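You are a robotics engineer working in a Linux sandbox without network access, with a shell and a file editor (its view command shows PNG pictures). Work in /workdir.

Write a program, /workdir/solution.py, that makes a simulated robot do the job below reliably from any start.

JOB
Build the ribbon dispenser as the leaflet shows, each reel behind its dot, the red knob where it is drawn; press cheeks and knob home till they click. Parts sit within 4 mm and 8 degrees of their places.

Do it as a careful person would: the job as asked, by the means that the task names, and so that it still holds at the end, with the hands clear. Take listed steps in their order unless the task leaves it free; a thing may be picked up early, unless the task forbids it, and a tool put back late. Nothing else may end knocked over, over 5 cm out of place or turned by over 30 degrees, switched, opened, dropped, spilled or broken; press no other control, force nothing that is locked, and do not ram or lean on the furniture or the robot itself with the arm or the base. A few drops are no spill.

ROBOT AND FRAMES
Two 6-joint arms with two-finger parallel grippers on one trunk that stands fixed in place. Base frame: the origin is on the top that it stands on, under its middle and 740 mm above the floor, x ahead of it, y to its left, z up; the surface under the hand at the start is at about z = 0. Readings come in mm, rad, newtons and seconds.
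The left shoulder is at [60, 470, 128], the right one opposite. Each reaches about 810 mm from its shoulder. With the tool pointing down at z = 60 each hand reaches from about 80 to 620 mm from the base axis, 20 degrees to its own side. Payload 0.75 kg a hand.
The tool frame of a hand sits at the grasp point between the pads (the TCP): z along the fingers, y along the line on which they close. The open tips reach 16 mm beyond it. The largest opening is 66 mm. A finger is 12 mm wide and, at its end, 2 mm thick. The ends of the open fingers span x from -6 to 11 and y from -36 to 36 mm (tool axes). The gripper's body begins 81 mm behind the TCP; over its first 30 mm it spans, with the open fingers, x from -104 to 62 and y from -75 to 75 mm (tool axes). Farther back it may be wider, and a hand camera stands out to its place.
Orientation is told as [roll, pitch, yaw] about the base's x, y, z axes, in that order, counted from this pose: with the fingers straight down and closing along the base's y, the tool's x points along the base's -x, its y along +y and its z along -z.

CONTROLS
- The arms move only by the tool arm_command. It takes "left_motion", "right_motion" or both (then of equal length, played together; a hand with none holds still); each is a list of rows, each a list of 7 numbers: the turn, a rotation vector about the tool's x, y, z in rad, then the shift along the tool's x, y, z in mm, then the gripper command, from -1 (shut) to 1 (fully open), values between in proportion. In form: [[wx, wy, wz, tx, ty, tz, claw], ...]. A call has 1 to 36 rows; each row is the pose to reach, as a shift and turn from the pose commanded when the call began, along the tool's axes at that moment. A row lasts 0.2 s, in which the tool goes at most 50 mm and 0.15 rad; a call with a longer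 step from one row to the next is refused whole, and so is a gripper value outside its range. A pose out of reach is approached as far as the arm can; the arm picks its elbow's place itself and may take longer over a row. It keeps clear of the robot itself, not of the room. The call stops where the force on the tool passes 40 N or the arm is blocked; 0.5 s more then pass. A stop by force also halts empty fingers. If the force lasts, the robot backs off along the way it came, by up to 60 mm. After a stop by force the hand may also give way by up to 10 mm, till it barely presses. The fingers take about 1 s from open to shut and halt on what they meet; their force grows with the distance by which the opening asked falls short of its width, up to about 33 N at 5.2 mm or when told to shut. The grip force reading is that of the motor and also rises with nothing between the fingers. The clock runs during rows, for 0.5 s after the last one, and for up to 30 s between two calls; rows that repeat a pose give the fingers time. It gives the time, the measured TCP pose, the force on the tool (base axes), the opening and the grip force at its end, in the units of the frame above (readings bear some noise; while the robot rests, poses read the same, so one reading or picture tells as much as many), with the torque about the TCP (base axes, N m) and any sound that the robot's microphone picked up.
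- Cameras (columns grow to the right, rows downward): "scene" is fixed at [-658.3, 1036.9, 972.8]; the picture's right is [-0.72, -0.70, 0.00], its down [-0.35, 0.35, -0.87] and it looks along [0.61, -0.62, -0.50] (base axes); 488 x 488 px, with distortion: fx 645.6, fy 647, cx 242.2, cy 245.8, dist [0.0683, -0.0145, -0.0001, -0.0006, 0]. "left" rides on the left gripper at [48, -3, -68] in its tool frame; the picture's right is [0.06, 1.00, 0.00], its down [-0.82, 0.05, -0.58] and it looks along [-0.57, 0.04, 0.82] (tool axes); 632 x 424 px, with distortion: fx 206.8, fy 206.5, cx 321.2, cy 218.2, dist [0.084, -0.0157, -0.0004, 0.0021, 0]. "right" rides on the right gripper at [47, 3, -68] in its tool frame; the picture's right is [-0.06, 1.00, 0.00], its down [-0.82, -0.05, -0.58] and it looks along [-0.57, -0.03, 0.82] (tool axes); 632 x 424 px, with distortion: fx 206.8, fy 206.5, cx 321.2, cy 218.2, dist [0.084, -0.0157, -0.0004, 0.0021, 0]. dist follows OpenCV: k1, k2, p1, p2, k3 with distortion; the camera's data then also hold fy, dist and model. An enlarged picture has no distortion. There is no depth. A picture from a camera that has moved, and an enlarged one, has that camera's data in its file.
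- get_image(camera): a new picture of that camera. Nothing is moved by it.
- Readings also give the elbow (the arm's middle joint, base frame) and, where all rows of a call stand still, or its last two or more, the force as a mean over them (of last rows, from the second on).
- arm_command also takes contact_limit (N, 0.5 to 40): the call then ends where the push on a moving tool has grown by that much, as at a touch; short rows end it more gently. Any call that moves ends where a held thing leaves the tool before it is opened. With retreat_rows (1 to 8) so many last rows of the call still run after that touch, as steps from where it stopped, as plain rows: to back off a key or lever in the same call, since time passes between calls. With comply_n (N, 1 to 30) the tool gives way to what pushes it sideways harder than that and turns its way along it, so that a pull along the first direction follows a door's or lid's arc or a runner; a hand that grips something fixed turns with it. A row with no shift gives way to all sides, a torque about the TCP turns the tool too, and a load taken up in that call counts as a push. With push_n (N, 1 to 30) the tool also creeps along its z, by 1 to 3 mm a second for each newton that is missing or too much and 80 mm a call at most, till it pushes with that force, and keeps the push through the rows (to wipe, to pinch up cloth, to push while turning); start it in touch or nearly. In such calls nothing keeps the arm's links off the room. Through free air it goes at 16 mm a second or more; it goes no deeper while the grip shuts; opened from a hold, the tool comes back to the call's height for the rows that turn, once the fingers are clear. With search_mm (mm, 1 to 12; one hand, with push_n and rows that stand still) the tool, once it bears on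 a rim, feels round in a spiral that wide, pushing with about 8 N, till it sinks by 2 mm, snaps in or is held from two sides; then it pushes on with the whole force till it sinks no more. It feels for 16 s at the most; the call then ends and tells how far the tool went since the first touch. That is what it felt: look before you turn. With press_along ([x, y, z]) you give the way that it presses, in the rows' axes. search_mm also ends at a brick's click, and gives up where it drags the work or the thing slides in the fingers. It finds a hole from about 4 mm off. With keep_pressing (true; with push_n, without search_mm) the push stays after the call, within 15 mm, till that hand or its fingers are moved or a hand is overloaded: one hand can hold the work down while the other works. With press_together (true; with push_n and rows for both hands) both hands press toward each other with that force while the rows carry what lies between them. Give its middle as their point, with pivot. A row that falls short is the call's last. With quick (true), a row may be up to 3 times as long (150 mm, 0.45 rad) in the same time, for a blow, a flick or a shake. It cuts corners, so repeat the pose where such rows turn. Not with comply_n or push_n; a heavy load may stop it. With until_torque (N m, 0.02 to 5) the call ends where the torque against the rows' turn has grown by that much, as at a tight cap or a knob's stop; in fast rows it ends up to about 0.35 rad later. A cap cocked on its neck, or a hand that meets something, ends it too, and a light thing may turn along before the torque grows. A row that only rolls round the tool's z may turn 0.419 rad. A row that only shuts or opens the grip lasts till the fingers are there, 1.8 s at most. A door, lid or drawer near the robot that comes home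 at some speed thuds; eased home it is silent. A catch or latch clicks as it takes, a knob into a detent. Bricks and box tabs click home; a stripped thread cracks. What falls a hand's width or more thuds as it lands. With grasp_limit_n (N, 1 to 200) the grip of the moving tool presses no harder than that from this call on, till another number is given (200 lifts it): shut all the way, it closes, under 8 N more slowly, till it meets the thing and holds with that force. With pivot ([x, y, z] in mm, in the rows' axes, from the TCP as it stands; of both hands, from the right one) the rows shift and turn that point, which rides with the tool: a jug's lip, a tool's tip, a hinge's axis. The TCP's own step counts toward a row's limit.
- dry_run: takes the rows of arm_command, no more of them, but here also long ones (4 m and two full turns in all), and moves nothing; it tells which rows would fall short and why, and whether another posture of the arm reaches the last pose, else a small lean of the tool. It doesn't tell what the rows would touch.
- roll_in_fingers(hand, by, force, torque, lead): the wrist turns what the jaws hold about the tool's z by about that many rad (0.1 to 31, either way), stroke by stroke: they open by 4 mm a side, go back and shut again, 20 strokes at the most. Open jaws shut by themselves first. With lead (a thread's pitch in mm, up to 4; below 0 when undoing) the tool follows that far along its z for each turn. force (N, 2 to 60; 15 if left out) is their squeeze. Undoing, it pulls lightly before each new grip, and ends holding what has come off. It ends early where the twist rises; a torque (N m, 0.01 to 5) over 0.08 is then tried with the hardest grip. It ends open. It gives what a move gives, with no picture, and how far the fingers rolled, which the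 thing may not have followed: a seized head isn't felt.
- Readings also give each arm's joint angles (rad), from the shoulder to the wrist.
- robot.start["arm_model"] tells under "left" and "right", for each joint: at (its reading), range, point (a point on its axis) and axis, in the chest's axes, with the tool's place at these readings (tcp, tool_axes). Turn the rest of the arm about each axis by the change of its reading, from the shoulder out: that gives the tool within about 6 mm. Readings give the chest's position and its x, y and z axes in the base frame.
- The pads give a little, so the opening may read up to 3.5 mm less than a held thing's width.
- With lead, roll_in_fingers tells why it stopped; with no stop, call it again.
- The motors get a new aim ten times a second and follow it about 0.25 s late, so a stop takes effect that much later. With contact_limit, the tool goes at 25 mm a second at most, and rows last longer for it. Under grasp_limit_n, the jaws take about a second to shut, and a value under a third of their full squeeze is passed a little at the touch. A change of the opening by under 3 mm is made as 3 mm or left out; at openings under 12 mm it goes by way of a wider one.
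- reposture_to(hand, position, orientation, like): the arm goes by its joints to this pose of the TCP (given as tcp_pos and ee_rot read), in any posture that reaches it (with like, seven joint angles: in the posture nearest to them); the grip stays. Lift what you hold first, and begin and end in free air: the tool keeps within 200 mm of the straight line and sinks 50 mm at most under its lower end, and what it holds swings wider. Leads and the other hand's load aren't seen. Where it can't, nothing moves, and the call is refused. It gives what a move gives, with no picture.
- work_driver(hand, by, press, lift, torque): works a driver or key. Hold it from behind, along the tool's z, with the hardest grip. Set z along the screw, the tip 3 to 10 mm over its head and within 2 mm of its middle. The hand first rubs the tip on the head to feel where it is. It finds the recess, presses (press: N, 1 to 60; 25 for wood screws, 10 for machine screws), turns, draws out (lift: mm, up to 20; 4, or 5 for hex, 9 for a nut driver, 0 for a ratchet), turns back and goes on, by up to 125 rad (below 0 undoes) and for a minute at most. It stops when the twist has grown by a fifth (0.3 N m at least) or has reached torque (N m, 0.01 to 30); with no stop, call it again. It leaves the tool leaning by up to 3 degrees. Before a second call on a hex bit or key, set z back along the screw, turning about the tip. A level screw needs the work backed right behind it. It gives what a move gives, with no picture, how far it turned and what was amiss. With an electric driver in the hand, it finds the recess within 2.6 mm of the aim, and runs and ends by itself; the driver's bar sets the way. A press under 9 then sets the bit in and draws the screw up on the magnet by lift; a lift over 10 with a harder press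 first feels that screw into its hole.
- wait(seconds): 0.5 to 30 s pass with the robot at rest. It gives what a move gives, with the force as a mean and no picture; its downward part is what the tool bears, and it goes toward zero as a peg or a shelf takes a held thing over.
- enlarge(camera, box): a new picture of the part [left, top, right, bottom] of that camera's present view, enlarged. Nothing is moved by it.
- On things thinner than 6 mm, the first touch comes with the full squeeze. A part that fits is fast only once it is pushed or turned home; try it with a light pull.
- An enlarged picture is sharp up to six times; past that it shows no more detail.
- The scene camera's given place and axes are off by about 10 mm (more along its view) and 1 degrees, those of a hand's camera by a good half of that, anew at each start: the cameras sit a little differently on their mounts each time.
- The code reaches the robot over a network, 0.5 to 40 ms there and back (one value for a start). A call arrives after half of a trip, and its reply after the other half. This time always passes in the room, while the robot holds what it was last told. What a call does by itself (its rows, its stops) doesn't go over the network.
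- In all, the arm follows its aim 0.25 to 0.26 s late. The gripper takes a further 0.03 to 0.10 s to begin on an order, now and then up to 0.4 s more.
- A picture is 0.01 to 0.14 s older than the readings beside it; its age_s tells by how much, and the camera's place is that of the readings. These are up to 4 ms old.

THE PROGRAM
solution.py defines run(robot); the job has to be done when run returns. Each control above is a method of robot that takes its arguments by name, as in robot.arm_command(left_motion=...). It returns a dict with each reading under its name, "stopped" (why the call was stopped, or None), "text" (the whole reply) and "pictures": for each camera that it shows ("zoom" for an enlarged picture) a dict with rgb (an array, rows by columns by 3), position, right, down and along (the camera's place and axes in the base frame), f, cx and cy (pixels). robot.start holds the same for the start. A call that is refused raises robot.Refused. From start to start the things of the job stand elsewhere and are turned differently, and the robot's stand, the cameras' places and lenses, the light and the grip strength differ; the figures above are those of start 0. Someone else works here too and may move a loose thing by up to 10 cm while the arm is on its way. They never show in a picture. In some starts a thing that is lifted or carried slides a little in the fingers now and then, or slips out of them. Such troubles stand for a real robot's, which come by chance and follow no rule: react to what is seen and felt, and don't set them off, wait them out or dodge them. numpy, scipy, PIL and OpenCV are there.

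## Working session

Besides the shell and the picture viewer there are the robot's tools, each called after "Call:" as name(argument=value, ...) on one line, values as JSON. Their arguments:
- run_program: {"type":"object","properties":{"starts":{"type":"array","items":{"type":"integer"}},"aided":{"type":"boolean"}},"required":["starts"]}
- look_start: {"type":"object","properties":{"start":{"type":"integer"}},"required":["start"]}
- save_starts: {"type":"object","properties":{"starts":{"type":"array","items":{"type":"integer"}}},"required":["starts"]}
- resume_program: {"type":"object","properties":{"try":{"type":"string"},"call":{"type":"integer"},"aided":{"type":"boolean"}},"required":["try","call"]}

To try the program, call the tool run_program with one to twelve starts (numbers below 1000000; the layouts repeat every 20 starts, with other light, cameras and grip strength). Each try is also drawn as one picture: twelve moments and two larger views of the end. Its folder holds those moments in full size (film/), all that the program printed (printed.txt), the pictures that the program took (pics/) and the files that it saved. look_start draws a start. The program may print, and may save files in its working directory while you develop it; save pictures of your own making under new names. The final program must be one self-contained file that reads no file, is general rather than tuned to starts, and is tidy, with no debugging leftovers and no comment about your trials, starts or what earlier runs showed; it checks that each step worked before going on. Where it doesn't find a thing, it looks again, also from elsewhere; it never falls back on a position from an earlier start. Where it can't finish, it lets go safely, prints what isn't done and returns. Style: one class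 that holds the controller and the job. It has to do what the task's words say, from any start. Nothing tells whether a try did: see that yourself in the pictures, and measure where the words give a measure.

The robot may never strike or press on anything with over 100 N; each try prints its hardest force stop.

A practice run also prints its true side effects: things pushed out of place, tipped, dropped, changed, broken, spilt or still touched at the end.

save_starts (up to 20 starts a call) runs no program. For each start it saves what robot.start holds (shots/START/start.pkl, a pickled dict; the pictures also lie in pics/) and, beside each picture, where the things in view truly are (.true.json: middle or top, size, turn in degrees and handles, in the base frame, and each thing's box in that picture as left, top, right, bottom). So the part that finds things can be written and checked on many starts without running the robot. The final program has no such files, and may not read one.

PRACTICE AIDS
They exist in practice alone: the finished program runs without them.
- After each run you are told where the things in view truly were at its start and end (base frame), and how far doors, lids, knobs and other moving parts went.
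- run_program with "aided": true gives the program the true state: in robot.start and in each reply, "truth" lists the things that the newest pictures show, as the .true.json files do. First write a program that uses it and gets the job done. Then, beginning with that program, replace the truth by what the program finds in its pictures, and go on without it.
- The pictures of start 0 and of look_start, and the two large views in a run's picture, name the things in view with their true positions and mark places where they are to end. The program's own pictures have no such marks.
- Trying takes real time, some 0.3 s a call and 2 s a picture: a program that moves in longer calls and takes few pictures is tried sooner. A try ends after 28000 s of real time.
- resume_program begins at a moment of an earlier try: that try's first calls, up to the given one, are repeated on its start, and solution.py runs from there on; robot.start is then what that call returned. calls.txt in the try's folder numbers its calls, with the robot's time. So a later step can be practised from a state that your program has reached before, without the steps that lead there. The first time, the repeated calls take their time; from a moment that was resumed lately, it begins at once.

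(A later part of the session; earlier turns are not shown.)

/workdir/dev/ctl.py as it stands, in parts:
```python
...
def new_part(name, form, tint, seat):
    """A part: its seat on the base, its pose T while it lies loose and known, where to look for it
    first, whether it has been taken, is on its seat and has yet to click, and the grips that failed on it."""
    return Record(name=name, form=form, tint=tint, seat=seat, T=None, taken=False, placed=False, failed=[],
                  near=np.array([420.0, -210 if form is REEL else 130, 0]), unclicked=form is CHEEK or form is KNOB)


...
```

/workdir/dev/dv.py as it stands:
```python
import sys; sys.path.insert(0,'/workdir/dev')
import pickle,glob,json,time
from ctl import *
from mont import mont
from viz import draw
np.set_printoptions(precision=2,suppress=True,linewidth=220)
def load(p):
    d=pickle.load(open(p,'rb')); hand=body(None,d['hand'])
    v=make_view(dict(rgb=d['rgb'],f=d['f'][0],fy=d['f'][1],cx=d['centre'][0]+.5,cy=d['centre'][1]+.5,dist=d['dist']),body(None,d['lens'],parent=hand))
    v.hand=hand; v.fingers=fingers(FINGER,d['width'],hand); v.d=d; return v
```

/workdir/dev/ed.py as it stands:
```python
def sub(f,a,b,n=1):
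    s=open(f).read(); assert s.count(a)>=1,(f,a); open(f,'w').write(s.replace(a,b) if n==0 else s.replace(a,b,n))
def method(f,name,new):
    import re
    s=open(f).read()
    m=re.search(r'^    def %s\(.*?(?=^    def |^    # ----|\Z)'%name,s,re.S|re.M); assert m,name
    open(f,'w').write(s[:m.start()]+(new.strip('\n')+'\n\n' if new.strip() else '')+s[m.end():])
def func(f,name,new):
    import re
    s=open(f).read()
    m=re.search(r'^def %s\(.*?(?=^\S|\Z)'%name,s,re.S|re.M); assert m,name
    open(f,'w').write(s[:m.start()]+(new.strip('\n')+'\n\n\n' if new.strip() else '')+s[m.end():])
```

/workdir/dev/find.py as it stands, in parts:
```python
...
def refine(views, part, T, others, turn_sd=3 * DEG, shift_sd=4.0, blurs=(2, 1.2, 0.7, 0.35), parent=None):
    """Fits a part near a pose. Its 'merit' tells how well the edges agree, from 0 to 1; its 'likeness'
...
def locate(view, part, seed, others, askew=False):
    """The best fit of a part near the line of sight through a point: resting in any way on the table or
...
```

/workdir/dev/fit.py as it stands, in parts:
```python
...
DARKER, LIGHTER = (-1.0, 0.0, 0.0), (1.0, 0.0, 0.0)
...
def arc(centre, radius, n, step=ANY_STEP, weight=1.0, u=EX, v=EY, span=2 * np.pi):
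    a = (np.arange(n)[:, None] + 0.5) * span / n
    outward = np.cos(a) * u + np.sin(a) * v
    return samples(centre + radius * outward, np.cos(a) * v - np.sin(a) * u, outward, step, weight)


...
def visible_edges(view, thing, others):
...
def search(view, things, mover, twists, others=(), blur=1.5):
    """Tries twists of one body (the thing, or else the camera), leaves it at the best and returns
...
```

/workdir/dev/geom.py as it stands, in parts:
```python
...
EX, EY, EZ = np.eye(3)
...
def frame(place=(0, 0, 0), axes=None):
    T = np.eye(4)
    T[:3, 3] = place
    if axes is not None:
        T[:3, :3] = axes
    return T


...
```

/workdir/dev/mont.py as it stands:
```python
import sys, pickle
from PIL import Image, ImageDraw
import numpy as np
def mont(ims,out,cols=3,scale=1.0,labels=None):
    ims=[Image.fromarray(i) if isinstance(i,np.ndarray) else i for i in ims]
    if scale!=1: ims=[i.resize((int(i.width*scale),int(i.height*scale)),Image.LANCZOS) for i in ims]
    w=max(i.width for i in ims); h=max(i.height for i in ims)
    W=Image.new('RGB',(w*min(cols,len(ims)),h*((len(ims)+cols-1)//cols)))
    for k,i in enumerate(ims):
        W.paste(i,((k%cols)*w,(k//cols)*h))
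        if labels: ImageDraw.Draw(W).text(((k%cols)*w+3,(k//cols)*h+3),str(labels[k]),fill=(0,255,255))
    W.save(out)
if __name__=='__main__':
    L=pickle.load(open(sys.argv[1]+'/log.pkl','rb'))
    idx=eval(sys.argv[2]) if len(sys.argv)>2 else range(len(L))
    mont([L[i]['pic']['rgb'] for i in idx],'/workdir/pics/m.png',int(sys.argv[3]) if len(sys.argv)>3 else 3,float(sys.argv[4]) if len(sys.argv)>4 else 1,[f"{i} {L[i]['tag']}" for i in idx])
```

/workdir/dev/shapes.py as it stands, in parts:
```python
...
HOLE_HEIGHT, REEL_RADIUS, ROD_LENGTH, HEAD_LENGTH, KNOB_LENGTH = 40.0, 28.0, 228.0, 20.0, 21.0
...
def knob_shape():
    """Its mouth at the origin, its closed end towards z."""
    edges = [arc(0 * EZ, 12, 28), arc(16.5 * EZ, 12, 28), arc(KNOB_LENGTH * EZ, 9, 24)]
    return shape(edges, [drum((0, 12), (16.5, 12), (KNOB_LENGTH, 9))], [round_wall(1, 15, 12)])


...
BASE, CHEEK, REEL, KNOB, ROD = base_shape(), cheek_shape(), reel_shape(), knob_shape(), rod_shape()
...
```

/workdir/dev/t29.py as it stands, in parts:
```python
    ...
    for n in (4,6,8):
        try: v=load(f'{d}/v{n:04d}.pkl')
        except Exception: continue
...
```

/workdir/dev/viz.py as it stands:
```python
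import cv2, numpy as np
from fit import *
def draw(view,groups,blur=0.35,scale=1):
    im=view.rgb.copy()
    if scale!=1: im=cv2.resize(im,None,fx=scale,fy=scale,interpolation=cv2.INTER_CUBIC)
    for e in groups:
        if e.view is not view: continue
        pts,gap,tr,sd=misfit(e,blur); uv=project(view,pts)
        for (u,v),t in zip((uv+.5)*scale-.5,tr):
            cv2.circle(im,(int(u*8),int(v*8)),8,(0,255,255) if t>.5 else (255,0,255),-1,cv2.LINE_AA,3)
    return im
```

```bash
cd /workdir/dev && cat geom.py kin.py fit.py
```

```text
from types import SimpleNamespace as Record

import cv2
import numpy as np
from scipy.spatial import ConvexHull
from scipy.spatial.transform import Rotation

EX, EY, EZ = np.eye(3)
DEG = np.pi / 180


# ---------------------------------------------------------------- rigid motions

def unit(v):
    v = np.asarray(v, float)
    return v / np.maximum(np.linalg.norm(v, axis=-1, keepdims=True), 1e-9)


def turn(vector):
    return Rotation.from_rotvec(np.asarray(vector, float)).as_matrix()


def turn_of(matrix):
    return Rotation.from_matrix(matrix[:3, :3]).as_rotvec()


def frame(place=(0, 0, 0), axes=None):
    T = np.eye(4)
    T[:3, 3] = place
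    if axes is not None:
        T[:3, :3] = axes
    return T


def inv(T):
    return frame(-T[:3, :3].T @ T[:3, 3], T[:3, :3].T)


def apply(T, points):
    return np.asarray(points, float) @ T[:3, :3].T + T[:3, 3]


def nudged(T, twist):
    """T turned about its own origin by twist[:3] and shifted by twist[3:], in outer axes."""
    return frame(T[:3, 3] + twist[3:], turn(twist[:3]) @ T[:3, :3])


def shifted(T, shift):
    return frame(T[:3, 3] + shift, T[:3, :3])


def twist_between(A, B):
    """The twist that nudges A onto B."""
    return np.r_[turn_of(B[:3, :3] @ A[:3, :3].T), B[:3, 3] - A[:3, 3]]


def flat(x, y, z, yaw):
    return frame((x, y, z), turn(EZ * yaw))


def heading(vector):
    return float(np.arctan2(vector[1], vector[0]))


def wrap(angle, period=2 * np.pi):
    return (angle + period / 2) % period - period / 2


def tool_axes(yaw=0.0, pitch=0.0, roll=0.0):
    return Rotation.from_euler('xyz', [roll, pitch, yaw]).as_matrix() @ np.diag([-1.0, 1, -1])


def axes_with_z(z, x_hint=EZ):
    z = unit(z)
    y = np.cross(z, x_hint)
    y = unit(y if np.linalg.norm(y) > 0.05 else np.cross(z, EX + 0.3 * EY))
    return np.column_stack([np.cross(y, z), y, z])
from geom import *
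#<<
# ---------------------------------------------------------------- arm kinematics

JOINTS = [0, 1, 3, 4, 5, 6]
ERROR_SD = np.r_[np.array([1, 1, 1, 3, 3, 3]) * DEG, [0.3 * DEG] * 3, [1.5] * 3, [0.5 * DEG] * 3, [1.0] * 3]


def arm_chain(model, chest):
    u, _, v = np.linalg.svd(np.array(model['tool_axes']).T)
    limits = np.array(model['range'])[JOINTS] + [0.08, -0.08]
    limits[0, 1], limits[2, 0], limits[4, 1] = 1.32, 0.45, 1.85
    return Record(axes=unit(np.array(model['axis'])[JOINTS]) @ chest[:3, :3].T, limits=limits,
                  points=apply(chest, np.array(model['point'])[JOINTS]),
                  at=np.array(model['at'])[JOINTS], tool=chest @ frame(model['tcp'], u @ v))


def corrected(chain, errors):
    """The chain with its joint offsets, the twist of its foot and the twist of its tool applied."""
    foot, tool = nudged(np.eye(4), errors[6:12]), nudged(np.eye(4), errors[12:])
    return Record(axes=chain.axes @ foot[:3, :3].T, points=apply(foot, chain.points), limits=chain.limits,
                  at=chain.at - errors[:6], tool=foot @ chain.tool @ tool)


def forward(chain, q):
    """The tool's pose at joint angles q, and its twist for a turn of each joint."""
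    T, axes, points = np.eye(4), [], []
    turns = Rotation.from_rotvec(chain.axes * (q - chain.at)[:, None]).as_matrix()
    for R, axis, point in zip(turns, chain.axes, chain.points):
        axes.append(T[:3, :3] @ axis)
        points.append(apply(T, point))
        T = T @ frame(point - R @ point, R)
    T = T @ chain.tool
    return T, np.hstack([axes, np.cross(axes, T[:3, 3] - np.array(points))]).T


def joints_for(chain, T, q, bounded=True):
    """The joint angles nearest to q for a tool pose, and by how far (mm) they miss it."""
    scale = np.array([200.0, 200, 200, 1, 1, 1])
    for _ in range(20):
        here, J = forward(chain, q)
        miss, J = twist_between(here, T) * scale, J * scale[:, None]
        step = np.linalg.solve(J.T @ J + 25 * np.eye(6), J.T @ miss)
        step *= min(1.0, 0.5 / max(np.abs(step).max(), 1e-9))
        before, q = q, np.clip(q + step, *chain.limits.T) if bounded else q + step
        if np.abs(q - before).max() < 5e-5:
            break
    return q, float(np.linalg.norm(miss))


def posture_for(chain, T):
    """The elbow-up joint angles for a tool pose, and by how far (mm) they miss it."""
    outward = T[:3, 3] - 200 * T[:3, 2] - chain.points[0]
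    swing = wrap(heading(outward) - heading(chain.points[4] - chain.points[0])) * chain.axes[0, 2]
    q = np.array([chain.at[0] + swing, 0.3, 1.5, 0.0, 1.2, 0.0])
    here = forward(chain, q)[0]
    local = inv(here) @ T
    q[5] = -np.arctan2(local[1, 0] - local[0, 1], local[0, 0] + local[1, 1])
    q[5] *= -np.sign(chain.axes[5] @ chain.tool[:3, 2])
    return joints_for(chain, T, q)


def carried(lever):
    """The matrix that takes a twist about one point to the same twist about a point at lever from it."""
    return np.block([[np.eye(3), np.zeros((3, 3))], [np.cross(np.eye(3), lever).T, np.eye(3)]])


def calibrate(arms, sightings, rests):
    """Fits the arms' errors, and the places where the base rested flat, to all sightings of it."""
    used = sorted({s.rest for s in sightings})
    n = 18 * len(arms)
    for _ in range(4):
        H = np.diag(np.r_[np.tile(ERROR_SD ** -2, len(arms)), np.full(3 * len(used), 1e-9)])
        g = -np.r_[np.concatenate([arm.errors / ERROR_SD ** 2 for arm in arms]), np.zeros(3 * len(used))]
        for s in sightings:
            hand, joints = forward(s.arm.true, s.q)
            seen = hand @ s.relative
            i, k = 18 * [arm is s.arm for arm in arms].index(True), n + 3 * used.index(s.rest)
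            moves = np.hstack([joints, carried(hand[:3, 3]), np.kron(np.eye(2), hand[:3, :3])])
            J = np.zeros((6, len(g)))
            J[:, i:i + 18] = carried(seen[:3, 3] - hand[:3, 3]) @ moves
            J[2:5, k:k + 3] = -np.eye(3)
            miss = twist_between(seen, rests[s.rest])
            s.misfit = miss @ s.weight @ miss
            weight = s.weight / (1 + s.misfit / 60) if s.tried else s.weight
            s.tried = True
            H += J.T @ weight @ J
            g += J.T @ weight @ miss
        step = np.linalg.solve(H, g)
        for i, arm in enumerate(arms):
            arm.errors = arm.errors + step[18 * i:18 * i + 18]
            arm.true = corrected(arm.chain, arm.errors)
        for k, rest in enumerate(used):
            rests[rest] = nudged(rests[rest], np.r_[0, 0, step[n + 3 * k:n + 3 * k + 3], 0])
from geom import *
#<<
# ---------------------------------------------------------------- shapes
# A shape is a set of edge samples (place, tangent, outward side, expected colour step outward in
# Lab, weight), of round barrels whose outline depends on the view, and of convex
# solids that hide what lies behind them.

ANY_STEP = (0.0, 0.0, 0.0)
DARKER, LIGHTER = (-1.0, 0.0, 0.0), (1.0, 0.0, 0.0)


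def samples(points, tangent, outward, step=ANY_STEP, weight=1.0):
    points = np.atleast_2d(points)
    columns = [np.broadcast_to(np.asarray(c, float), points.shape) for c in (tangent, outward, step)]
    return np.hstack([points, *columns, np.full((len(points), 1), weight)])


def line(a, b, outward, step=ANY_STEP, weight=1.0, gap=3.0):
    a, b = np.array(a, float), np.array(b, float)
    n = max(2, int(np.linalg.norm(b - a) / gap))
    t = (np.arange(n)[:, None] + 0.7) / (n + 0.4)
    return samples(a + t * (b - a), unit(b - a), outward, step, weight)


def rectangle(x0, x1, y0, y1, z, step=ANY_STEP, weight=1.0, gap=3.0):
    return np.vstack([line((x0, y0, z), (x1, y0, z), -EY, step, weight, gap),
                      line((x0, y1, z), (x1, y1, z), EY, step, weight, gap),
                      line((x0, y0, z), (x0, y1, z), -EX, step, weight, gap),
                      line((x1, y0, z), (x1, y1, z), EX, step, weight, gap)])


def arc(centre, radius, n, step=ANY_STEP, weight=1.0, u=EX, v=EY, span=2 * np.pi):
    a = (np.arange(n)[:, None] + 0.5) * span / n
    outward = np.cos(a) * u + np.sin(a) * v
    return samples(centre + radius * outward, np.cos(a) * v - np.sin(a) * u, outward, step, weight)


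def solid(points, shrink=0.3):
    planes = np.unique(np.round(ConvexHull(points).equations, 5), axis=0)
    return planes + [0, 0, 0, shrink]


def block(x0, x1, y0, y1, z0, z1):
    return solid([(x, y, z) for x in (x0, x1) for y in (y0, y1) for z in (z0, z1)])


def drum(*profile):
    a = np.arange(16) * np.pi / 8
    return solid([(r * np.cos(t), r * np.sin(t), z) for z, r in profile for t in a])


def barrel(start, axis, u, v, weight=1.0, gap=2.0):
    """A round wall from a point along an axis, with the half-axes u and v."""
    return frame(start, np.column_stack([u, v, axis])), weight, gap


def round_wall(z0, z1, radius, weight=1.0):
    return barrel(z0 * EZ, (z1 - z0) * EZ, radius * EX, radius * EY, weight)


def shape(edges, solids, barrels=()):
    edges = np.vstack(edges)
    return Record(edges=edges, solids=list(solids), barrels=list(barrels),
                  middle=(edges[:, :3].min(0) + edges[:, :3].max(0)) / 2)


def outline(form, eye):
    """All edge samples of a shape as seen from a point given in its own frame."""
    parts = [form.edges]
    for M, weight, gap in form.barrels:
        seen_from = apply(np.linalg.inv(M), eye)
        far = np.hypot(*seen_from[:2])
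        for side in (-1, 1) if far > 1.2 else ():
            a = heading(seen_from) + side * np.arccos(1 / far)
            out = np.array([np.cos(a), np.sin(a), 0])
            parts.append(line(apply(M, out), apply(M, out + EZ), unit(M[:3, :3] @ out), ANY_STEP, weight, gap))
    return np.vstack(parts)


def body(form, T, turn_sd=0.0, shift_sd=0.0, parent=None):
    """A shape at pose T (in its parent's frame), free to move by so much about and along the
    parent's axes."""
    sd = np.r_[np.broadcast_to(turn_sd, 3), np.broadcast_to(shift_sd, 3)].astype(float)
    return Record(form=form, T=T.copy(), prior=T.copy(), sd=sd, parent=parent, cov=np.diag(sd ** 2))


def world(thing):
    return thing.T if thing.parent is None else world(thing.parent) @ thing.T


def hidden(points, eye, things):
    """Which points lie behind a solid of one of the things."""
    out = np.zeros(len(points), bool)
    for thing in things:
        back = inv(world(thing))
        p, e = apply(back, points), apply(back, eye)
        for planes in thing.form.solids:
            start = p @ planes[:, :3].T + planes[:, 3]
            end = planes[:, :3] @ e + planes[:, 3]
            t = start / np.where(np.abs(start - end) < 1e-9, 1e-9, start - end)
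            enter = np.where(start > 0, np.where(end > 0, 2.0, t), 0.0).max(axis=1)
            leave = np.where((start <= 0) & (end > 0), t, 1.0).min(axis=1)
            out |= enter < leave
    return out


# ---------------------------------------------------------------- pictures

def camera_pose(picture):
    u, _, v = np.linalg.svd(np.column_stack([picture['right'], picture['down'], picture['along']]))
    return frame(picture['position'], u @ v)


def make_view(picture, camera):
    rgb = np.ascontiguousarray(picture['rgb'])
    lab = cv2.cvtColor(cv2.GaussianBlur(rgb.astype(np.float32) / 255, (0, 0), 0.8), cv2.COLOR_RGB2Lab)
    return Record(rgb=rgb, lab=lab, slopes={}, camera=camera, size=np.array(rgb.shape[1::-1]),
                  f=np.array([picture['f'], picture.get('fy', picture['f'])]),
                  centre=np.array([picture['cx'], picture['cy']]) - 0.5,
                  dist=np.array(picture.get('dist', np.zeros(5)), float))


def distort(xy, dist):
    x, y = xy[..., 0], xy[..., 1]
    r2 = np.minimum(x * x + y * y, 4.0)
    k = 1 + r2 * (dist[0] + r2 * (dist[1] + r2 * dist[4]))
    return np.stack([x * k + 2 * dist[2] * x * y + dist[3] * (r2 + 2 * x * x),
                     y * k + 2 * dist[3] * x * y + dist[2] * (r2 + 2 * y * y)], -1)


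def project(view, points):
    p = apply(inv(world(view.camera)), points)
    uv = distort(p[..., :2] / np.maximum(p[..., 2:], 1e-3), view.dist) * view.f + view.centre
    return np.where(p[..., 2:] > 5, uv, -1e4)


def rays(view, pixels):
    seen = (np.asarray(pixels, float) - view.centre) / view.f
    xy = seen.copy()
    for _ in range(12):
        xy += 0.8 * (seen - distort(xy, view.dist))
    return unit(np.concatenate([xy, np.ones_like(xy[..., :1])], -1)) @ world(view.camera)[:3, :3].T


def eye_of(view):
    return world(view.camera)[:3, 3]


def at_height(view, pixels, z):
    d, eye = rays(view, pixels), eye_of(view)
    return eye + d * (z - eye[2]) / np.minimum(d[..., 2:], -1e-3)


def inside(view, uv, margin=3):
    return np.all((uv >= margin) & (uv <= view.size - 1 - margin), axis=-1)


def colours_at(image, uv):
    uv = np.asarray(uv, np.float32)
    grid = uv.reshape(len(uv), -1, 2)
    out = cv2.remap(image, grid[..., 0], grid[..., 1], cv2.INTER_LINEAR, borderMode=cv2.BORDER_REPLICATE)
    return out.reshape(*uv.shape[:-1], -1)


# ---------------------------------------------------------------- fitting shapes to pictures

def visible_edges(view, thing, others):
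    T, eye = world(thing), eye_of(view)
    rows = outline(thing.form, apply(inv(T), eye))
    points = apply(T, rows[:, :3])
    uv = project(view, points)
    along = project(view, points + 0.2 * rows[:, 3:6] @ T[:3, :3].T) - uv
    scale = view.f[0] / np.linalg.norm(points - eye, axis=1)
    keep = inside(view, uv, 4) & (np.linalg.norm(along, axis=1) > 0.03 * scale)
    keep[keep] = ~hidden(points[keep], eye, [thing] + [o for o in others if o is not thing])
    rows, points, uv, along = rows[keep], points[keep], uv[keep], unit(along[keep])
    normal = along[:, ::-1] * [1, -1]
    outward = project(view, points + 0.2 * rows[:, 6:9] @ T[:3, :3].T) - uv
    normal *= np.where(np.sum(normal * outward, 1) < 0, -1, 1)[:, None]
    return Record(view=view, thing=thing, local=rows[:, :3], uv=uv, along=along, normal=normal,
                  step=rows[:, 9:12], weight=rows[:, 12], scale=scale[keep])


def edge_strength(edges, reach):
    """The colour step across each edge sample at every whole pixel within reach."""
    k = np.arange(-reach - 2, reach + 3)
    spread = np.clip(edges.scale * 0.6, 1.0, 3.0)[:, None, None, None]
    uv = (edges.uv[:, None, None] + k[None, :, None, None] * edges.normal[:, None, None]
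          + spread * np.array([-1, 0, 1])[None, None, :, None] * edges.along[:, None, None])
    profile = colours_at(edges.view.lab, uv).mean(axis=2)
    change = (profile[:, 2:] - profile[:, :-2]) / 2
    strength = np.linalg.norm(change, axis=2)
    agrees = np.einsum('nkc,nc->nk', change, edges.step) >= 0
    return strength * agrees * inside(edges.view, uv[:, 1:-1, 1], 1)


def find_candidates(edges, reach, count=5):
    """Adds the strongest colour steps near each sample: how far outward they lie, and how clear."""
    s = edge_strength(edges, reach)
    a, b, c = s[:, :-2], s[:, 1:-1], s[:, 2:]
    peak = np.where((b > a) & (b >= c) & (b > 0.5), b, 0.0)
    offset = np.arange(-reach, reach + 1) + np.clip((c - a) / np.maximum(2 * (2 * b - a - c), 1e-6), -0.5, 0.5)
    best = np.argsort(-peak, axis=1)[:, :count]
    edges.offset = np.take_along_axis(offset, best, 1)
    peak = np.take_along_axis(peak, best, 1)
    edges.clear = peak ** 2 / (peak ** 2 + 2.5 ** 2)


def lineage(thing):
    return [] if thing is None else [thing] + lineage(thing.parent)


def misfit(edges, blur):
    """Each sample's distance to the steps near it (pixels), and how much that counts."""
    points = apply(world(edges.thing), edges.local)
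    moved = np.sum((project(edges.view, points) - edges.uv) * edges.normal, 1)
    gap = edges.offset - moved[:, None]
    sd = np.hypot(blur * edges.scale, 0.6)
    belief = edges.clear * np.exp(-0.5 * (gap / sd[:, None]) ** 2)
    total = belief.sum(1)
    return points, (belief * gap).sum(1) / np.maximum(total, 1e-9), total / (total + 0.15), sd


def improve(groups, free, blur):
    """One Gauss-Newton step on the poses of all free bodies."""
    index = {id(thing): 6 * i for i, thing in enumerate(free)}
    sd = np.maximum(np.concatenate([thing.sd for thing in free]), 1e-6)
    H = np.diag(1 / sd ** 2)
    g = np.concatenate([twist_between(thing.T, thing.prior) for thing in free]) / sd ** 2
    for edges in groups:
        points, gap, trust, spread = misfit(edges, blur)
        here = project(edges.view, points)
        slope = np.stack([np.sum((project(edges.view, points + 0.05 * e) - here) * edges.normal, 1)
                          for e in np.eye(3)], 1) / 0.05
        J = np.zeros((len(points), len(g)))
        for sign, chain in ((1, lineage(edges.thing)), (-1, lineage(edges.view.camera))):
            for thing in chain:
                if id(thing) in index:
                    axes = np.eye(3) if thing.parent is None else world(thing.parent)[:3, :3]
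                    lever = np.cross(points - world(thing)[:3, 3], slope)
                    J[:, index[id(thing)]:index[id(thing)] + 6] += sign * np.hstack([lever @ axes, slope @ axes])
        w = edges.weight * trust / (2 * spread) ** 2
        H += J.T @ (J * w[:, None])
        g += J.T @ (w * gap)
    cov = np.linalg.inv(H * np.outer(sd, sd)) * np.outer(sd, sd)
    step = cov @ g
    for thing in free:
        i = index[id(thing)]
        thing.T = nudged(thing.T, step[i:i + 6])
        thing.cov = cov[i:i + 6, i:i + 6]


def fit(views, things, others=(), blurs=(3.0, 1.5, 0.7, 0.35)):
    """Moves the free bodies (things, cameras and their parents) till the shapes' edges lie on the
    pictures' edges. blurs are the misfits (mm) to allow for, stage by stage. Each thing gets
    'seen', its number of visible samples, and 'match', the share of them that found an edge."""
    chains = [b for t in list(things) + [v.camera for v in views] for b in lineage(t)]
    free = list({id(b): b for b in chains if b.sd.any()}.values())
    groups = []
    for blur in blurs:
        groups = [visible_edges(view, thing, list(things) + list(others)) for view in views for thing in things]
        groups = [edges for edges in groups if len(edges.uv)]
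        for edges in groups:
            find_candidates(edges, int(np.clip(3 * blur * edges.scale.max() + 3, 4, 60)), 8 if blur > 2 else 4)
        for _ in range(5 if free else 0):
            improve(groups, free, blur)
    for thing in things:
        trust = [misfit(edges, blurs[-1])[2] for edges in groups if edges.thing is thing]
        trust = np.concatenate(trust) if trust else np.zeros(0)
        thing.seen, thing.match = len(trust), float(np.mean(trust > 0.5)) if len(trust) else 0.0
    return groups


def edge_scores(view, edges, placed, soft):
    """How well each set of placed sample points (sets, samples, 3) lies on the picture's edges,
    blurred by about soft pixels."""
    soft = 1.4 ** round(np.log(soft) / np.log(1.4))
    if soft not in view.slopes:
        lab = cv2.GaussianBlur(view.lab, (0, 0), soft)
        view.slopes[soft] = [cv2.Sobel(lab, cv2.CV_32F, *d, scale=np.hypot(soft, 1.0) / 8) for d in ((1, 0), (0, 1))]
    uv = project(view, placed)
    gx, gy = (colours_at(slope, uv) for slope in view.slopes[soft])
    normal, tangent = edges.normal.astype(np.float32), edges.along.astype(np.float32)
    across = gx * normal[:, :1] + gy * normal[:, 1:]
    along = gx * tangent[:, :1] + gy * tangent[:, 1:]
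    strength = np.sqrt(np.einsum('tnc,tnc->tn', across, across)) - np.sqrt(np.einsum('tnc,tnc->tn', along, along))
    strength = np.maximum(strength, 0) * (np.einsum('tnc,nc->tn', across, edges.step) >= 0) * inside(view, uv, 1)
    return strength / (strength + 3.0) @ edges.weight


def grid(*spans):
    """All twists on a grid; a span is (reach, step) or None, for the three turns and three shifts."""
    ticks = [np.arange(-round(s[0] / s[1]), round(s[0] / s[1]) + 1) * s[1] if s else [0.0] for s in spans]
    return np.stack(np.meshgrid(*ticks, indexing='ij'), -1).reshape(-1, 6)


def search(view, things, mover, twists, others=(), blur=1.5):
    """Tries twists of one body (the thing, or else the camera), leaves it at the best and returns
    how well the edges lie then, from 0 to 1."""
    axes = np.eye(3) if mover.parent is None else world(mover.parent)[:3, :3]
    turns = Rotation.from_rotvec(twists[:, :3] @ axes.T).as_matrix()
    shifts, origin = twists[:, 3:] @ axes.T, world(mover)[:3, 3]
    total, count = np.zeros(len(twists)), 25.0
    for thing in things:
        edges = visible_edges(view, thing, list(things) + list(others))
        if not len(edges.uv):
            continue
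        thin = max(1, len(edges.uv) // 100)
        for name in ('local', 'normal', 'along', 'step', 'weight'):
            setattr(edges, name, getattr(edges, name)[::thin])
        points = apply(world(thing), edges.local) - origin
        if mover is view.camera:
            placed = (points - shifts[:, None]) @ turns
        else:
            placed = points @ turns.transpose(0, 2, 1) + shifts[:, None]
        total += thin * edge_scores(view, edges, placed + origin, max(0.8, blur * np.median(edges.scale) / 2))
        count += thin * edges.weight.sum()
    total *= 1 - 0.04 * np.linalg.norm(twists / np.maximum(np.abs(twists).max(0), 1e-9), axis=1)
    mover.T = nudged(mover.T, twists[np.argmax(total)])
    return total.max() / count
```

```bash
cd /workdir/dev && mkdir -p bak3 && cp geom.py kin.py fit.py shapes.py find.py grips.py ctl.py job.py devtail.py bak3/ && ls ../runs | tail -15; cat show.sh sb.sh sheet.py crop.py; sed -n 288,300p job.py; ./show.sh $(ls ../runs | grep 023 | head -1) 'knob' 200 | tail -40
```

```text
022_start26
022_start31
022_start32
022_start33
022_start6
023_start40
023_start41
023_start42
023_start43
023_start44
023_start45
023_start46
023_start47
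023_start48
023_start49
#!/bin/bash
# show.sh rundir [from-pattern]
awk "/${2:-> fit_cheek}/{f=1} f" /workdir/runs/$1/out.txt | grep -v '  fit ' | grep -v '^\[[0-9]*\] > ' | grep -v '< open_to' | sed 's/ rest .*//; s/stopped in row/SIR/g; s/\(held [a-z ]* 0\...\)[0-9]*\( \[[^]]*\]\).*/\1\2/; s/  */ /g' | cut -c1-${3:-200}
#!/bin/bash
# sb.sh run pattern before after
grep -v '  fit \|^\[[0-9]*\] > \|  !! \|\] seat ' /workdir/runs/$1/out.txt | sed 's/ rest .*//; s/stopped in row/SIR/g; s/  */ /g; s/\[ /[/g' | grep -m${5:-1} -B${3:-10} -A${4:-3} "$2" | cut -c1-170
import sys,glob
from mont import mont
from PIL import Image
d='/workdir/runs/'+sys.argv[1]; ims=[]
for n in sys.argv[2].split(','):
    if n[0]=='v':
        import pickle; ims.append(Image.fromarray(pickle.load(open(f'{d}/v{int(n[1:]):04d}.pkl','rb'))['rgb']))
    else: ims.append(Image.open(sorted(glob.glob(f'{d}/f{int(n):04d}_*.jpg'))[-1]).crop((0,0,632,424)))
mont(ims,'/workdir/pics/m.png',int(sys.argv[3]) if len(sys.argv)>3 else 3,float(sys.argv[4]) if len(sys.argv)>4 else 1)
import sys,pickle,cv2,numpy as np
from PIL import Image
from mont import mont
ims=[]
for a in sys.argv[1].split(','):
    d,n=a.split(':'); im=pickle.load(open(f'/workdir/runs/{d}/v{int(n):04d}.pkl','rb'))['rgb']
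    ims.append(Image.fromarray(im))
mont(ims,'/workdir/pics/m.png',int(sys.argv[2]),float(sys.argv[3]) if len(sys.argv)>3 else 1)
        """Whether a view shows the part on its seat."""
        others, base = view.fingers + self.surroundings(part), body(None, self.base)
        for raised in (0, 5) if part.form is CHEEK and part.unclicked else (0,):
            thing = refine([view], part, shifted(part.seat, raised * EZ), others, parent=base)
            log('seat', part.name, round(thing.likeness, 2), round(thing.merit, 2), tw(part.seat, thing.T))
            if thing.merit > 0.62 and self.on_seat(part, thing.T):
                return True
        return False

    def confirm(self, arm, part):
        self.sight_base(arm)
        if not self.seated(self.look(arm, apply(self.base @ part.seat, part.form.edges[::5, :3]), 14), part):
            raise Setback('the %s is not seen on its seat' % part.name)
[419] SETBACK the knob is out of reach
[421] < sight_base left True (237.4,0.7,-0.0) z[-0. -0. 1.] yaw -90.9
[423] < sight_base left True (237.1,0.7,0.1) z[-0. -0. 1.] yaw -90.9
[424] seat pink cheek 0.22 0.75 [ 0.04 0.11 0.33 -0.54 -0.16 -0.12]
[424] seat purple cheek 0.86 0.86 [-0.42 -0.22 -0.66 0.54 -0.01 -0.09]
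[424] seat pink reel 0.89 0.89 [ 0. -0.37 -0.08 -1.67 -0.65 0.87]
[424] seat yellow reel 0.92 0.92 [ 0.01 -0.57 0.03 -0.91 -1.31 1.54]
[424] seat teal reel 0.94 0.94 [ 0.01 -0.68 -0.12 -2.06 -1.25 1.87]
[424] seat purple reel 0.9 0.9 [ 0.01 -0.87 -0.02 -1.45 -1.44 2.02]
[424] seat rod 0.26 0.86 [ 0. -0.34 0.03 -0. -0.2 0.71]
[424] STATE ['knob']
[427] spot knob 0.94 (482.1,308.4,26.3) z[ 0.01 -0. -1. ] yaw 1.3
[427] !! route knob the knob is out of reach
[427] !! fetch knob the knob is out of reach
[427] !! fit_knob knob the knob is out of reach
[427] SETBACK the knob is out of reach
[429] < sight_base left True (236.7,0.8,0.0) z[-0. -0. 1.] yaw -90.9
[431] < sight_base left True (237.2,0.7,0.1) z[-0. -0. 1.] yaw -90.9
[432] seat pink cheek 0.24 0.79 [ 0.15 -0. 0.36 -0.36 -0.32 -0.17]
[432] seat purple cheek 0.88 0.88 [-1.83 -0.19 -0.81 1.21 -0.76 -0.65]
[432] seat pink reel 0.85 0.85 [-0.01 -0.35 -0.11 -1.64 -0.6 0.76]
[432] seat yellow reel 0.91 0.91 [ 0.01 -0.65 -0. -0.96 -1.29 1.64]
[432] seat teal reel 0.92 0.92 [ 0.01 -0.75 -0.12 -2. -1.19 1.8 ]
[432] seat purple reel 0.9 0.9 [ 0. -0.88 -0.29 -1.45 -1.4 2.04]
[432] seat rod 0.26 0.87 [-0. -0.44 -0.05 -0. -0.15 0.76]
[432] STATE ['knob']
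[435] spot knob 0.94 (482.4,308.6,26.3) z[ 0.01 -0. -1. ] yaw -0.1
[435] !! route knob the knob is out of reach
[435] !! fetch knob the knob is out of reach
[435] !! fit_knob knob the knob is out of reach
[435] SETBACK the knob is out of reach
[437] < sight_base left True (237.3,0.9,-0.0) z[-0. -0. 1.] yaw -90.9
[439] < sight_base left True (237.1,0.7,0.1) z[-0. -0. 1.] yaw -90.9
[440] seat pink cheek 0.24 0.79 [ 0.13 -0.15 0.06 -0.41 -0.21 -0.14]
[440] seat purple cheek 0.88 0.88 [-1.93 -0.24 -0.91 1.14 -0.78 -0.7 ]
[440] seat pink reel 0.95 0.95 [ 0. -0.37 -0.08 -1.77 -0.58 0.79]
[440] seat yellow reel 0.92 0.92 [ 0.01 -0.57 -0.06 -0.94 -1.22 1.34]
[440] seat teal reel 0.93 0.93 [ 0.01 -0.67 -0.02 -2.11 -1.15 1.71]
[440] seat purple reel 0.92 0.92 [ 0. -0.85 -0.02 -1.35 -1.33 1.65]
[440] seat rod 0.26 0.86 [ 0. -0.37 -0.07 -0. -0.08 0.69]
```

```bash
cd /workdir/dev && for s in 40 41 42 44 45 46 47 48 49; do echo $s; grep -n 'spot knob\|resight knob\|resight left knob\|resight right knob' ../runs/023_start$s/out.txt | head -4 | cut -c1-120; done; python3 crop.py 023_start40:$(grep -m1 'spot knob' ../runs/023_start40/out.txt | sed 's/\[\([0-9]*\)\].*/\1/'),023_start47:$(grep -m1 'spot knob' ../runs/023_start47/out.txt | sed 's/\[\([0-9]*\)\].*/\1/'),023_start41:$(grep -m1 'spot knob' ../runs/023_start41/out.txt | sed 's/\[\([0-9]*\)\].*/\1/'),023_start45:$(grep -m1 'spot knob' ../runs/023_start45/out.txt | sed 's/\[\([0-9]*\)\].*/\1/') 2 0.8
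```

```text
40
508:[395] spot knob 0.94 (482.0,308.9,26.8) z[ 0.01  0.01 -1.  ] yaw 0.6
545:[403] spot knob 0.94 (482.6,308.5,26.0) z[ 0.01  0.   -1.  ] yaw -0.5
582:[411] spot knob 0.94 (482.3,308.7,26.3) z[ 0.01 -0.   -1.  ] yaw 0.3
619:[419] spot knob 0.94 (482.3,308.6,26.3) z[ 0.01 -0.   -1.  ] yaw -0.4
41
557:[416] spot knob 0.95 (465.5,162.6,8.1) z[-0.02 -0.01  1.  ] yaw -0.0
561:[418] < resight left knob (464.5,162.8,9.4) z[-0.01 -0.01  1.  ] yaw 40.0
564:[423] < resight left knob (464.3,162.6,9.9) z[-0.01 -0.01  1.  ] yaw 40.0
580:[442] < resight right knob (321.2,39.5,0.6) z[ 0. -0.  1.] yaw -80.0
42
515:[392] spot knob 0.95 (484.3,189.4,7.3) z[-0.02 -0.01  1.  ] yaw -0.0
519:[394] < resight left knob (482.7,187.9,8.3) z[-0.01  0.    1.  ] yaw -80.0
522:[397] < resight left knob (482.7,188.3,8.6) z[-0.    0.01  1.  ] yaw -80.0
538:[414] < resight right knob (321.5,-42.1,0.6) z[ 0. -0.  1.] yaw -70.0
44
505:[396] spot knob 0.94 (466.4,197.2,8.2) z[-0.02 -0.    1.  ] yaw -0.0
509:[398] < resight left knob (464.7,197.5,8.8) z[-0.01 -0.01  1.  ] yaw 40.0
512:[402] < resight left knob (465.0,197.6,9.2) z[-0.01 -0.01  1.  ] yaw 40.0
528:[416] < resight right knob (321.5,39.5,0.6) z[-0.   -0.01  1.  ] yaw -70.0
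45
730:[512] spot knob 0.89 (486.0,349.6,14.9) z[-0.01  1.    0.03] yaw 91.1
734:[514] < resight left knob (487.5,350.8,13.6) z[-0.01  1.    0.01] yaw 4.8
737:[519] < resight left knob (487.6,351.2,12.9) z[-0.01  1.   -0.  ] yaw -0.8
753:[535] < resight right knob (326.6,51.7,11.0) z[ 0.01 -1.   -0.01] yaw 90.8
46
493:[360] spot knob 0.95 (460.4,177.2,8.8) z[-0.02 -0.01  1.  ] yaw -0.0
497:[362] < resight left knob (459.2,177.0,9.8) z[-0.01 -0.01  1.  ] yaw 30.0
500:[367] < resight left knob (459.1,176.8,10.0) z[-0.01 -0.01  1.  ] yaw 30.0
516:[383] < resight right knob (322.2,40.8,0.7) z[ 0.   -0.01  1.  ] yaw -70.0
47
548:[372] spot knob 0.95 (482.2,161.2,7.6) z[-0.02 -0.    1.  ] yaw -0.0
552:[374] < resight left knob (480.2,161.2,8.7) z[-0.01 -0.01  1.  ] yaw 90.0
555:[379] < resight left knob (480.1,161.1,9.2) z[-0.01 -0.01  1.  ] yaw 90.0
600:[397] spot knob 0.9 (325.8,38.8,18.5) z[ 0.02  0.   -1.  ] yaw -2.6
48
562:[404] spot knob 0.95 (480.9,102.5,8.1) z[-0.02  0.    1.  ] yaw -0.0
566:[407] < resight right knob (481.0,104.0,9.0) z[-0.01  0.    1.  ] yaw 40.0
569:[412] < resight right knob (480.5,103.4,9.2) z[-0.    0.01  1.  ] yaw 40.0
49
1406:[575] spot knob 0.94 (477.9,187.6,7.9) z[-0.02 -0.    1.  ] yaw -0.0
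1410:[577] < resight left knob (476.0,186.3,9.0) z[-0.01  0.    1.  ] yaw -90.0
1413:[582] < resight left knob (475.9,186.7,9.6) z[-0.01  0.01  1.  ] yaw -90.0
1429:[600] < resight right knob (321.8,38.3,0.4) z[ 0.   -0.01  1.  ] yaw -80.0
```

View /workdir/pics/m.png

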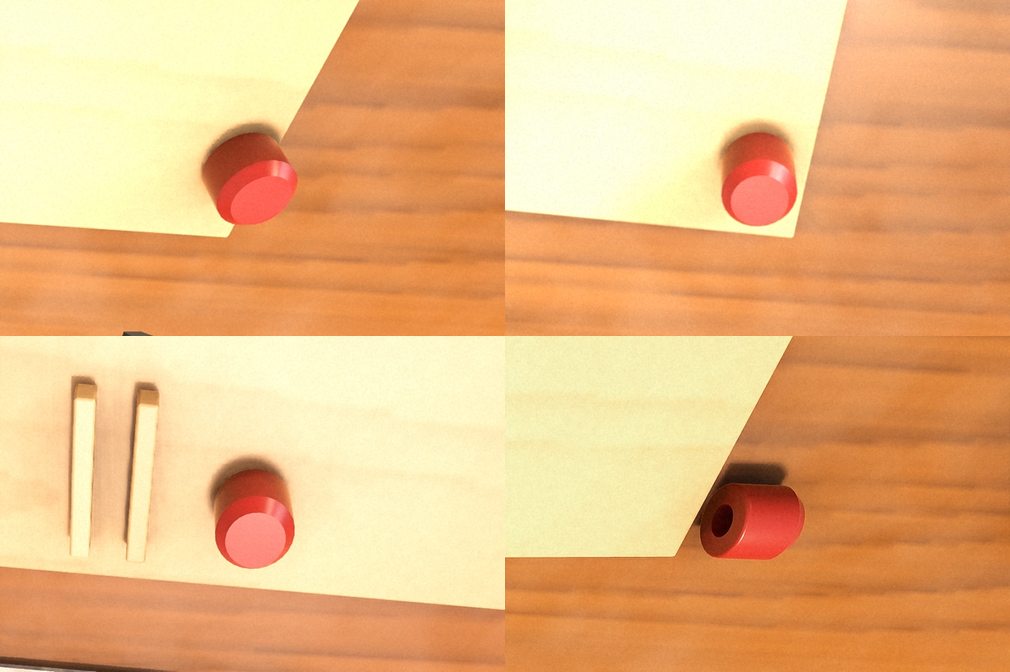

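```bash
cd /workdir/dev && python3 - <<'E'
from ed import *
sub('shapes.py',"""    edges = [arc(0 * EZ, 12, 28), arc(16.5 * EZ, 12, 28), arc(KNOB_LENGTH * EZ, 9, 24)]
""","""    edges = [arc(0 * EZ, 12, 28), arc(0 * EZ, 5.4, 18, LIGHTER), arc(16.5 * EZ, 12, 28), arc(KNOB_LENGTH * EZ, 9, 24)]
""")
E
cat > t34.py <<'E'
from dv import *
import re
part=new_part('knob',KNOB,'red',np.eye(4))
for s in range(40,50):
    d=f'/workdir/runs/023_start{s}'
    for l in [l for l in open(d+'/out.txt') if 'spot knob' in l][:2]:
        n=int(l[1:l.index(']')]); v=load(f'{d}/v{n:04d}.pkl')
        p=np.array(eval(re.search(r'\(.*?\)',l).group(0))); p[2]=16
        t=locate(v,part,p,v.fingers)
        print(s,n,l.strip()[16:70],'->',round(t.likeness,2),t.seen,t.T[:3,3],t.T[:3,2])
E
python3 t34.py
```

```text
40 395 0.94 (482.0,308.9,26.8) z[ 0.01  0.01 -1.  ] yaw 0.6 -> 0.93 76 [483.55 310.5    7.76] [-0.01 -0.01  1.  ]
40 403 0.94 (482.6,308.5,26.0) z[ 0.01  0.   -1.  ] yaw -0.5 -> 0.93 79 [484.53 308.03   7.25] [-0.02 -0.    1.  ]
41 416 0.95 (465.5,162.6,8.1) z[-0.02 -0.01  1.  ] yaw -0.0 -> 0.95 82 [465.48 162.63   8.14] [-0.02 -0.01  1.  ]
42 392 0.95 (484.3,189.4,7.3) z[-0.02 -0.01  1.  ] yaw -0.0 -> 0.95 81 [484.23 189.39   7.45] [-0.02 -0.01  1.  ]
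44 396 0.94 (466.4,197.2,8.2) z[-0.02 -0.    1.  ] yaw -0.0 -> 0.94 82 [466.41 197.24   8.19] [-0.02 -0.    1.  ]
45 512 0.89 (486.0,349.6,14.9) z[-0.01  1.    0.03] yaw 91.1 -> 0.91 87 [486.27 349.85  14.6 ] [-0.02  1.    0.03]
46 360 0.95 (460.4,177.2,8.8) z[-0.02 -0.01  1.  ] yaw -0.0 -> 0.95 81 [460.37 177.2    8.83] [-0.02 -0.01  1.  ]
47 372 0.95 (482.2,161.2,7.6) z[-0.02 -0.    1.  ] yaw -0.0 -> 0.95 82 [482.17 161.19   7.67] [-0.02 -0.    1.  ]
47 397 0.9 (325.8,38.8,18.5) z[ 0.02  0.   -1.  ] yaw -2.6 -> 0.77 82 [324.28  38.86   6.37] [-0.03 -0.01  1.  ]
48 404 0.95 (480.9,102.5,8.1) z[-0.02  0.    1.  ] yaw -0.0 -> 0.95 81 [480.89 102.47   8.08] [-0.02  0.    1.  ]
49 575 0.94 (477.9,187.6,7.9) z[-0.02 -0.    1.  ] yaw -0.0 -> 0.94 81 [477.87 187.54   7.92] [-0.02 -0.    1.  ]
```

```bash
cd /workdir/dev && python3 - <<'E'
from dv import *
part=new_part('knob',KNOB,'red',np.eye(4))
v=load('/workdir/runs/023_start47/v0397.pkl')
t=locate(v,part,np.array([325.8,38.8,16]),v.fingers)
from PIL import Image
im=v.rgb.copy()
e=visible_edges(v,t,[])
for u in e.uv: cv2.circle(im,(int(u[0]*8),int(u[1]*8)),8,(0,255,255),-1,cv2.LINE_AA,3)
mont([Image.fromarray(v.rgb),Image.fromarray(im)],'/workdir/pics/m.png',2,1)
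for z in (0,3,6):
    t=refine([v],part,frame((322,39,z)),v.fingers); print(t.T[:3,3],t.merit,t.seen)
E
./sb.sh 023_start47 'SETBACK' 14 6
```

```text
[326.76  38.83   0.51] 0.9302325581395349 82
[326.49  38.81   1.17] 0.9302325581395349 82
[326.27  38.83   1.74] 0.9186046511627907 82
[45] < open_to right (0,) -> 53.8 grip 30.4
[51] < settle right 1.08 [0.01 -0.14 -0.14 0.55 0.79 -0.46]
[53] < open_to right (66.0,) -> 65.8 grip 0.0
[55] < open_to right (66.0,) -> 65.8 grip 0.1
[56] < sight_base right True (239.7,-90.3,-0.0) z[0. -0. 1.] yaw -90.2
[59] < sight_base left True (240.0,-89.3,-0.0) z[0. 0. 1.] yaw -90.1
[61] < sight_base left True (238.2,-88.4,-0.2) z[0. 0. 1.] yaw -89.7
[63] < sight_base left True (238.8,-87.2,0.6) z[0. -0. 1.] yaw -89.9
[65] < sight_base left True (239.2,-87.6,-0.3) z[0. 0. 1.] yaw -89.9
[68] < sight_base left True (239.7,-87.3,0.2) z[0. -0. 1.] yaw -90.0
[71] < sight_base left True (240.2,-87.3,0.1) z[0. 0. 1.] yaw -90.1
[75] spot pink cheek 0.84 (462.4,-61.8,7.4) z[-0. -0. 1.] yaw 85.8
[76] spot purple cheek 0.81 (468.5,11.4,1.1) z[0.03 -0.01 1. ] yaw 87.2
[76] plan pink cheek True 2.29 right 50 (469.8,11.9,39.0) z[-0.01 0.44 -0.9 ] yaw -93.6 (244.0,15.7,46.0) z[-0. 0.42 -0.91] yaw -90.2
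[79] SETBACK the pink cheek is not where it was
[81] < sight_base right True (240.1,-87.6,0.4) z[0. 0. 1.] yaw -90.1
[81] STATE ['pink cheek']
[85] spot pink cheek 0.95 (465.7,-63.2,2.2) z[0.04 -0.01 1. ] yaw 87.0
[86] spot purple cheek 0.92 (464.9,11.8,11.6) z[-0.04 0.06 1. ] yaw 84.0
[86] plan pink cheek True 0.46 left 50 (463.3,12.9,49.5) z[-0.01 -0.47 -0.88] yaw 82.8 (243.8,13.4,46.1) z[-0. -0.42 -0.91] yaw 89.9
[89] < resight left pink cheek (465.5,12.9,8.4) z[-0.01 0.03 1. ] yaw -94.7
```

View /workdir/pics/m.png

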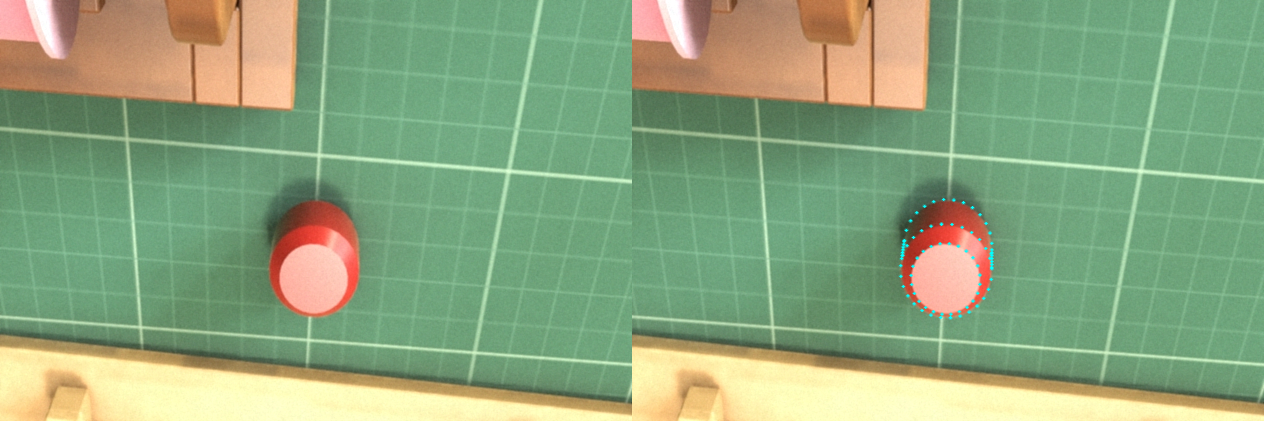

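```bash
cd /workdir/dev && grep -n 'settle left 5[0-9]\.' ../runs/023_start48/out.txt | head -3; ./sb.sh 023_start48 'settle left 5[0-9]\.' 8 8; cat t33.py; cat t32.py
```

```text
110:[72] < settle left 52.75 [  6.42   6.62   0.07 -19.78  20.08 -43.53]
[53] < sight_base left True (242.9,-57.2,0.2) z[0. -0. 1.] yaw -90.3
[55] < sight_base left True (242.6,-57.3,-0.1) z[0. 0. 1.] yaw -90.3
[58] < sight_base left True (242.4,-57.7,-0.2) z[-0. 0. 1.] yaw -90.2
[61] < sight_base left True (242.5,-57.6,0.0) z[0. 0. 1.] yaw -90.3
[65] spot pink cheek 0.91 (474.2,-10.7,6.4) z[-0. -0.01 1. ] yaw 87.9
[66] spot purple cheek 0.95 (477.7,64.2,1.9) z[0.04 -0.01 1. ] yaw 88.7
[66] plan pink cheek True 1.78 left 50 (479.1,66.8,38.9) z[-0.04 0.01 -1. ] yaw -91.3 (246.6,41.4,45.0) z[-0. -0. -1.] yaw 89.7
[68] < resight left pink cheek (472.8,67.4,9.1) z[0.02 -0.04 1. ] yaw 88.2
[72] < settle left 52.75 [6.42 6.62 0.07 -19.78 20.08 -43.53]
[73] < resight left pink cheek (472.9,64.3,9.7) z[0.02 -0.12 0.99] yaw 89.5
[77] < settle left 36.69 [5.45 4.53 0.26 -19.13 25.76 -16.16]
[78] < open_to left (0,) -> 0.0 grip 24.0
[78] SETBACK the pink cheek is not in the fingers
[79] < open_to left (12.0,) -> 11.5 grip 0.0
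[81] < open_to left (66.0,) -> 63.6 grip 0.0
[84] < sight_base left True (242.6,-57.4,-0.2) z[-0. 0. 1.] yaw -90.3
[84] STATE ['pink cheek']
from dv import *
res={c:[] for c in COLOURS}; dots={c:[] for c in COLOURS}; share={c:[] for c in COLOURS}
def lch(c): return (c[0],np.hypot(c[1],c[2]),(np.degrees(np.arctan2(c[2],c[1]))+90)%360-90)
for d in sorted(glob.glob('/workdir/runs/023_start*')):
    for f in sorted(glob.glob(d+'/v0*.pkl')):
        dd=pickle.load(open(f,'rb'))
        if dd['who'] not in('inspect','confirm','sight_base') or dd['base'] is None: continue
        v=load(f); B=dd['base']
        th=[body(REEL,B@on_axle(x)) for c,x in zip(COLOURS,POCKET_X) if c+' reel' in dd['placed']]
        for k,c in enumerate(COLOURS):
            if dd['who']=='inspect':
                P=apply(B,DOTS[k])[None]
                if inside(v,project(v,P))[0] and not hidden(P,eye_of(v),th+v.fingers)[0]: dots[c].append(lch(colours_at(v.lab,project(v,P))[0]))
            if dd['who']=='sight_base' or k>=len(th) or (d.endswith('43') and k==0): continue
            a=np.linspace(0,2*np.pi,40); P=np.vstack([np.c_[r*np.cos(a),r*np.sin(a),0*a+z] for z in(-11.2,11.2) for r in (15,22)])
            P=apply(th[k].T,P); kk=~hidden(P,eye_of(v),th+v.fingers)&(P[:,2]>30)&inside(v,project(v,P))
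            if kk.sum()>15: res[c].append(lch(np.median(colours_at(v.lab,project(v,P[kk])),axis=0)))
            core=apply(th[k].T,0.8*REEL.edges[:,:3]); uv=project(v,core); kk=inside(v,uv)&~hidden(core,eye_of(v),[t for t in th if t is not th[k]]+v.fingers)
            if kk.sum()>15: share[c].append(lch(np.median(colours_at(v.lab,uv[kk]),axis=0)))
for name,R in(('flange',res),('dots',dots),('core',share)):
    for c in COLOURS: print(name,c,len(R[c]),np.percentile(np.array(R[c]),[3,50,97],axis=0).T.round().tolist())
from dv import *
import re
rows=[]
for d in sorted(glob.glob('/workdir/runs/02[123]_start*')):
    st=sorted(glob.glob(d+'/v00*.pkl'))
    vs=[f for f in st if pickle.load(open(f,'rb'))['who']=='spot'][:1]
    if not vs: continue
    v=load(vs[0]); s=int(d.split('start')[1])%20
    tr=json.load(open(glob.glob(f'/workdir/shots/{s}/pics/*scene.true.json')[0]))
    tr=sum([json.load(open(f))['things'] for f in glob.glob(f'/workdir/shots/{s}/pics/*.true.json')],[])
    rack=[t for t in tr if 'rack' in t['name']]
    if not rack: continue
    ry=rack[0]['centre'][1]
    out=[]
    for name,dy in zip(COLOURS,(-28,84,-84,28)):
        T=frame((421,ry+dy,36),turn(EX*90*DEG)); th=body(REEL,T)
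        search(v,[th],th,grid(None,None,None,(12,1.5),(12,1.5),None),v.fingers,2)
        a=np.linspace(0,2*np.pi,40); P=np.vstack([np.c_[26*np.cos(a),26*np.sin(a),0*a+z] for z in(-4,0,4)])
        P=apply(th.T,P); k=~hidden(P,eye_of(v),[th]+v.fingers)&(P[:,2]>30)
        c=np.median(colours_at(v.lab,project(v,P[k])),axis=0) if k.any() else np.zeros(3)
        out.append((c[0],np.hypot(c[1],c[2]),np.degrees(np.arctan2(c[2],c[1]))%360))
    print(d[-11:].strip('/'),' | '.join('%3.0f %3.0f %3.0f'%o for o in out))
```

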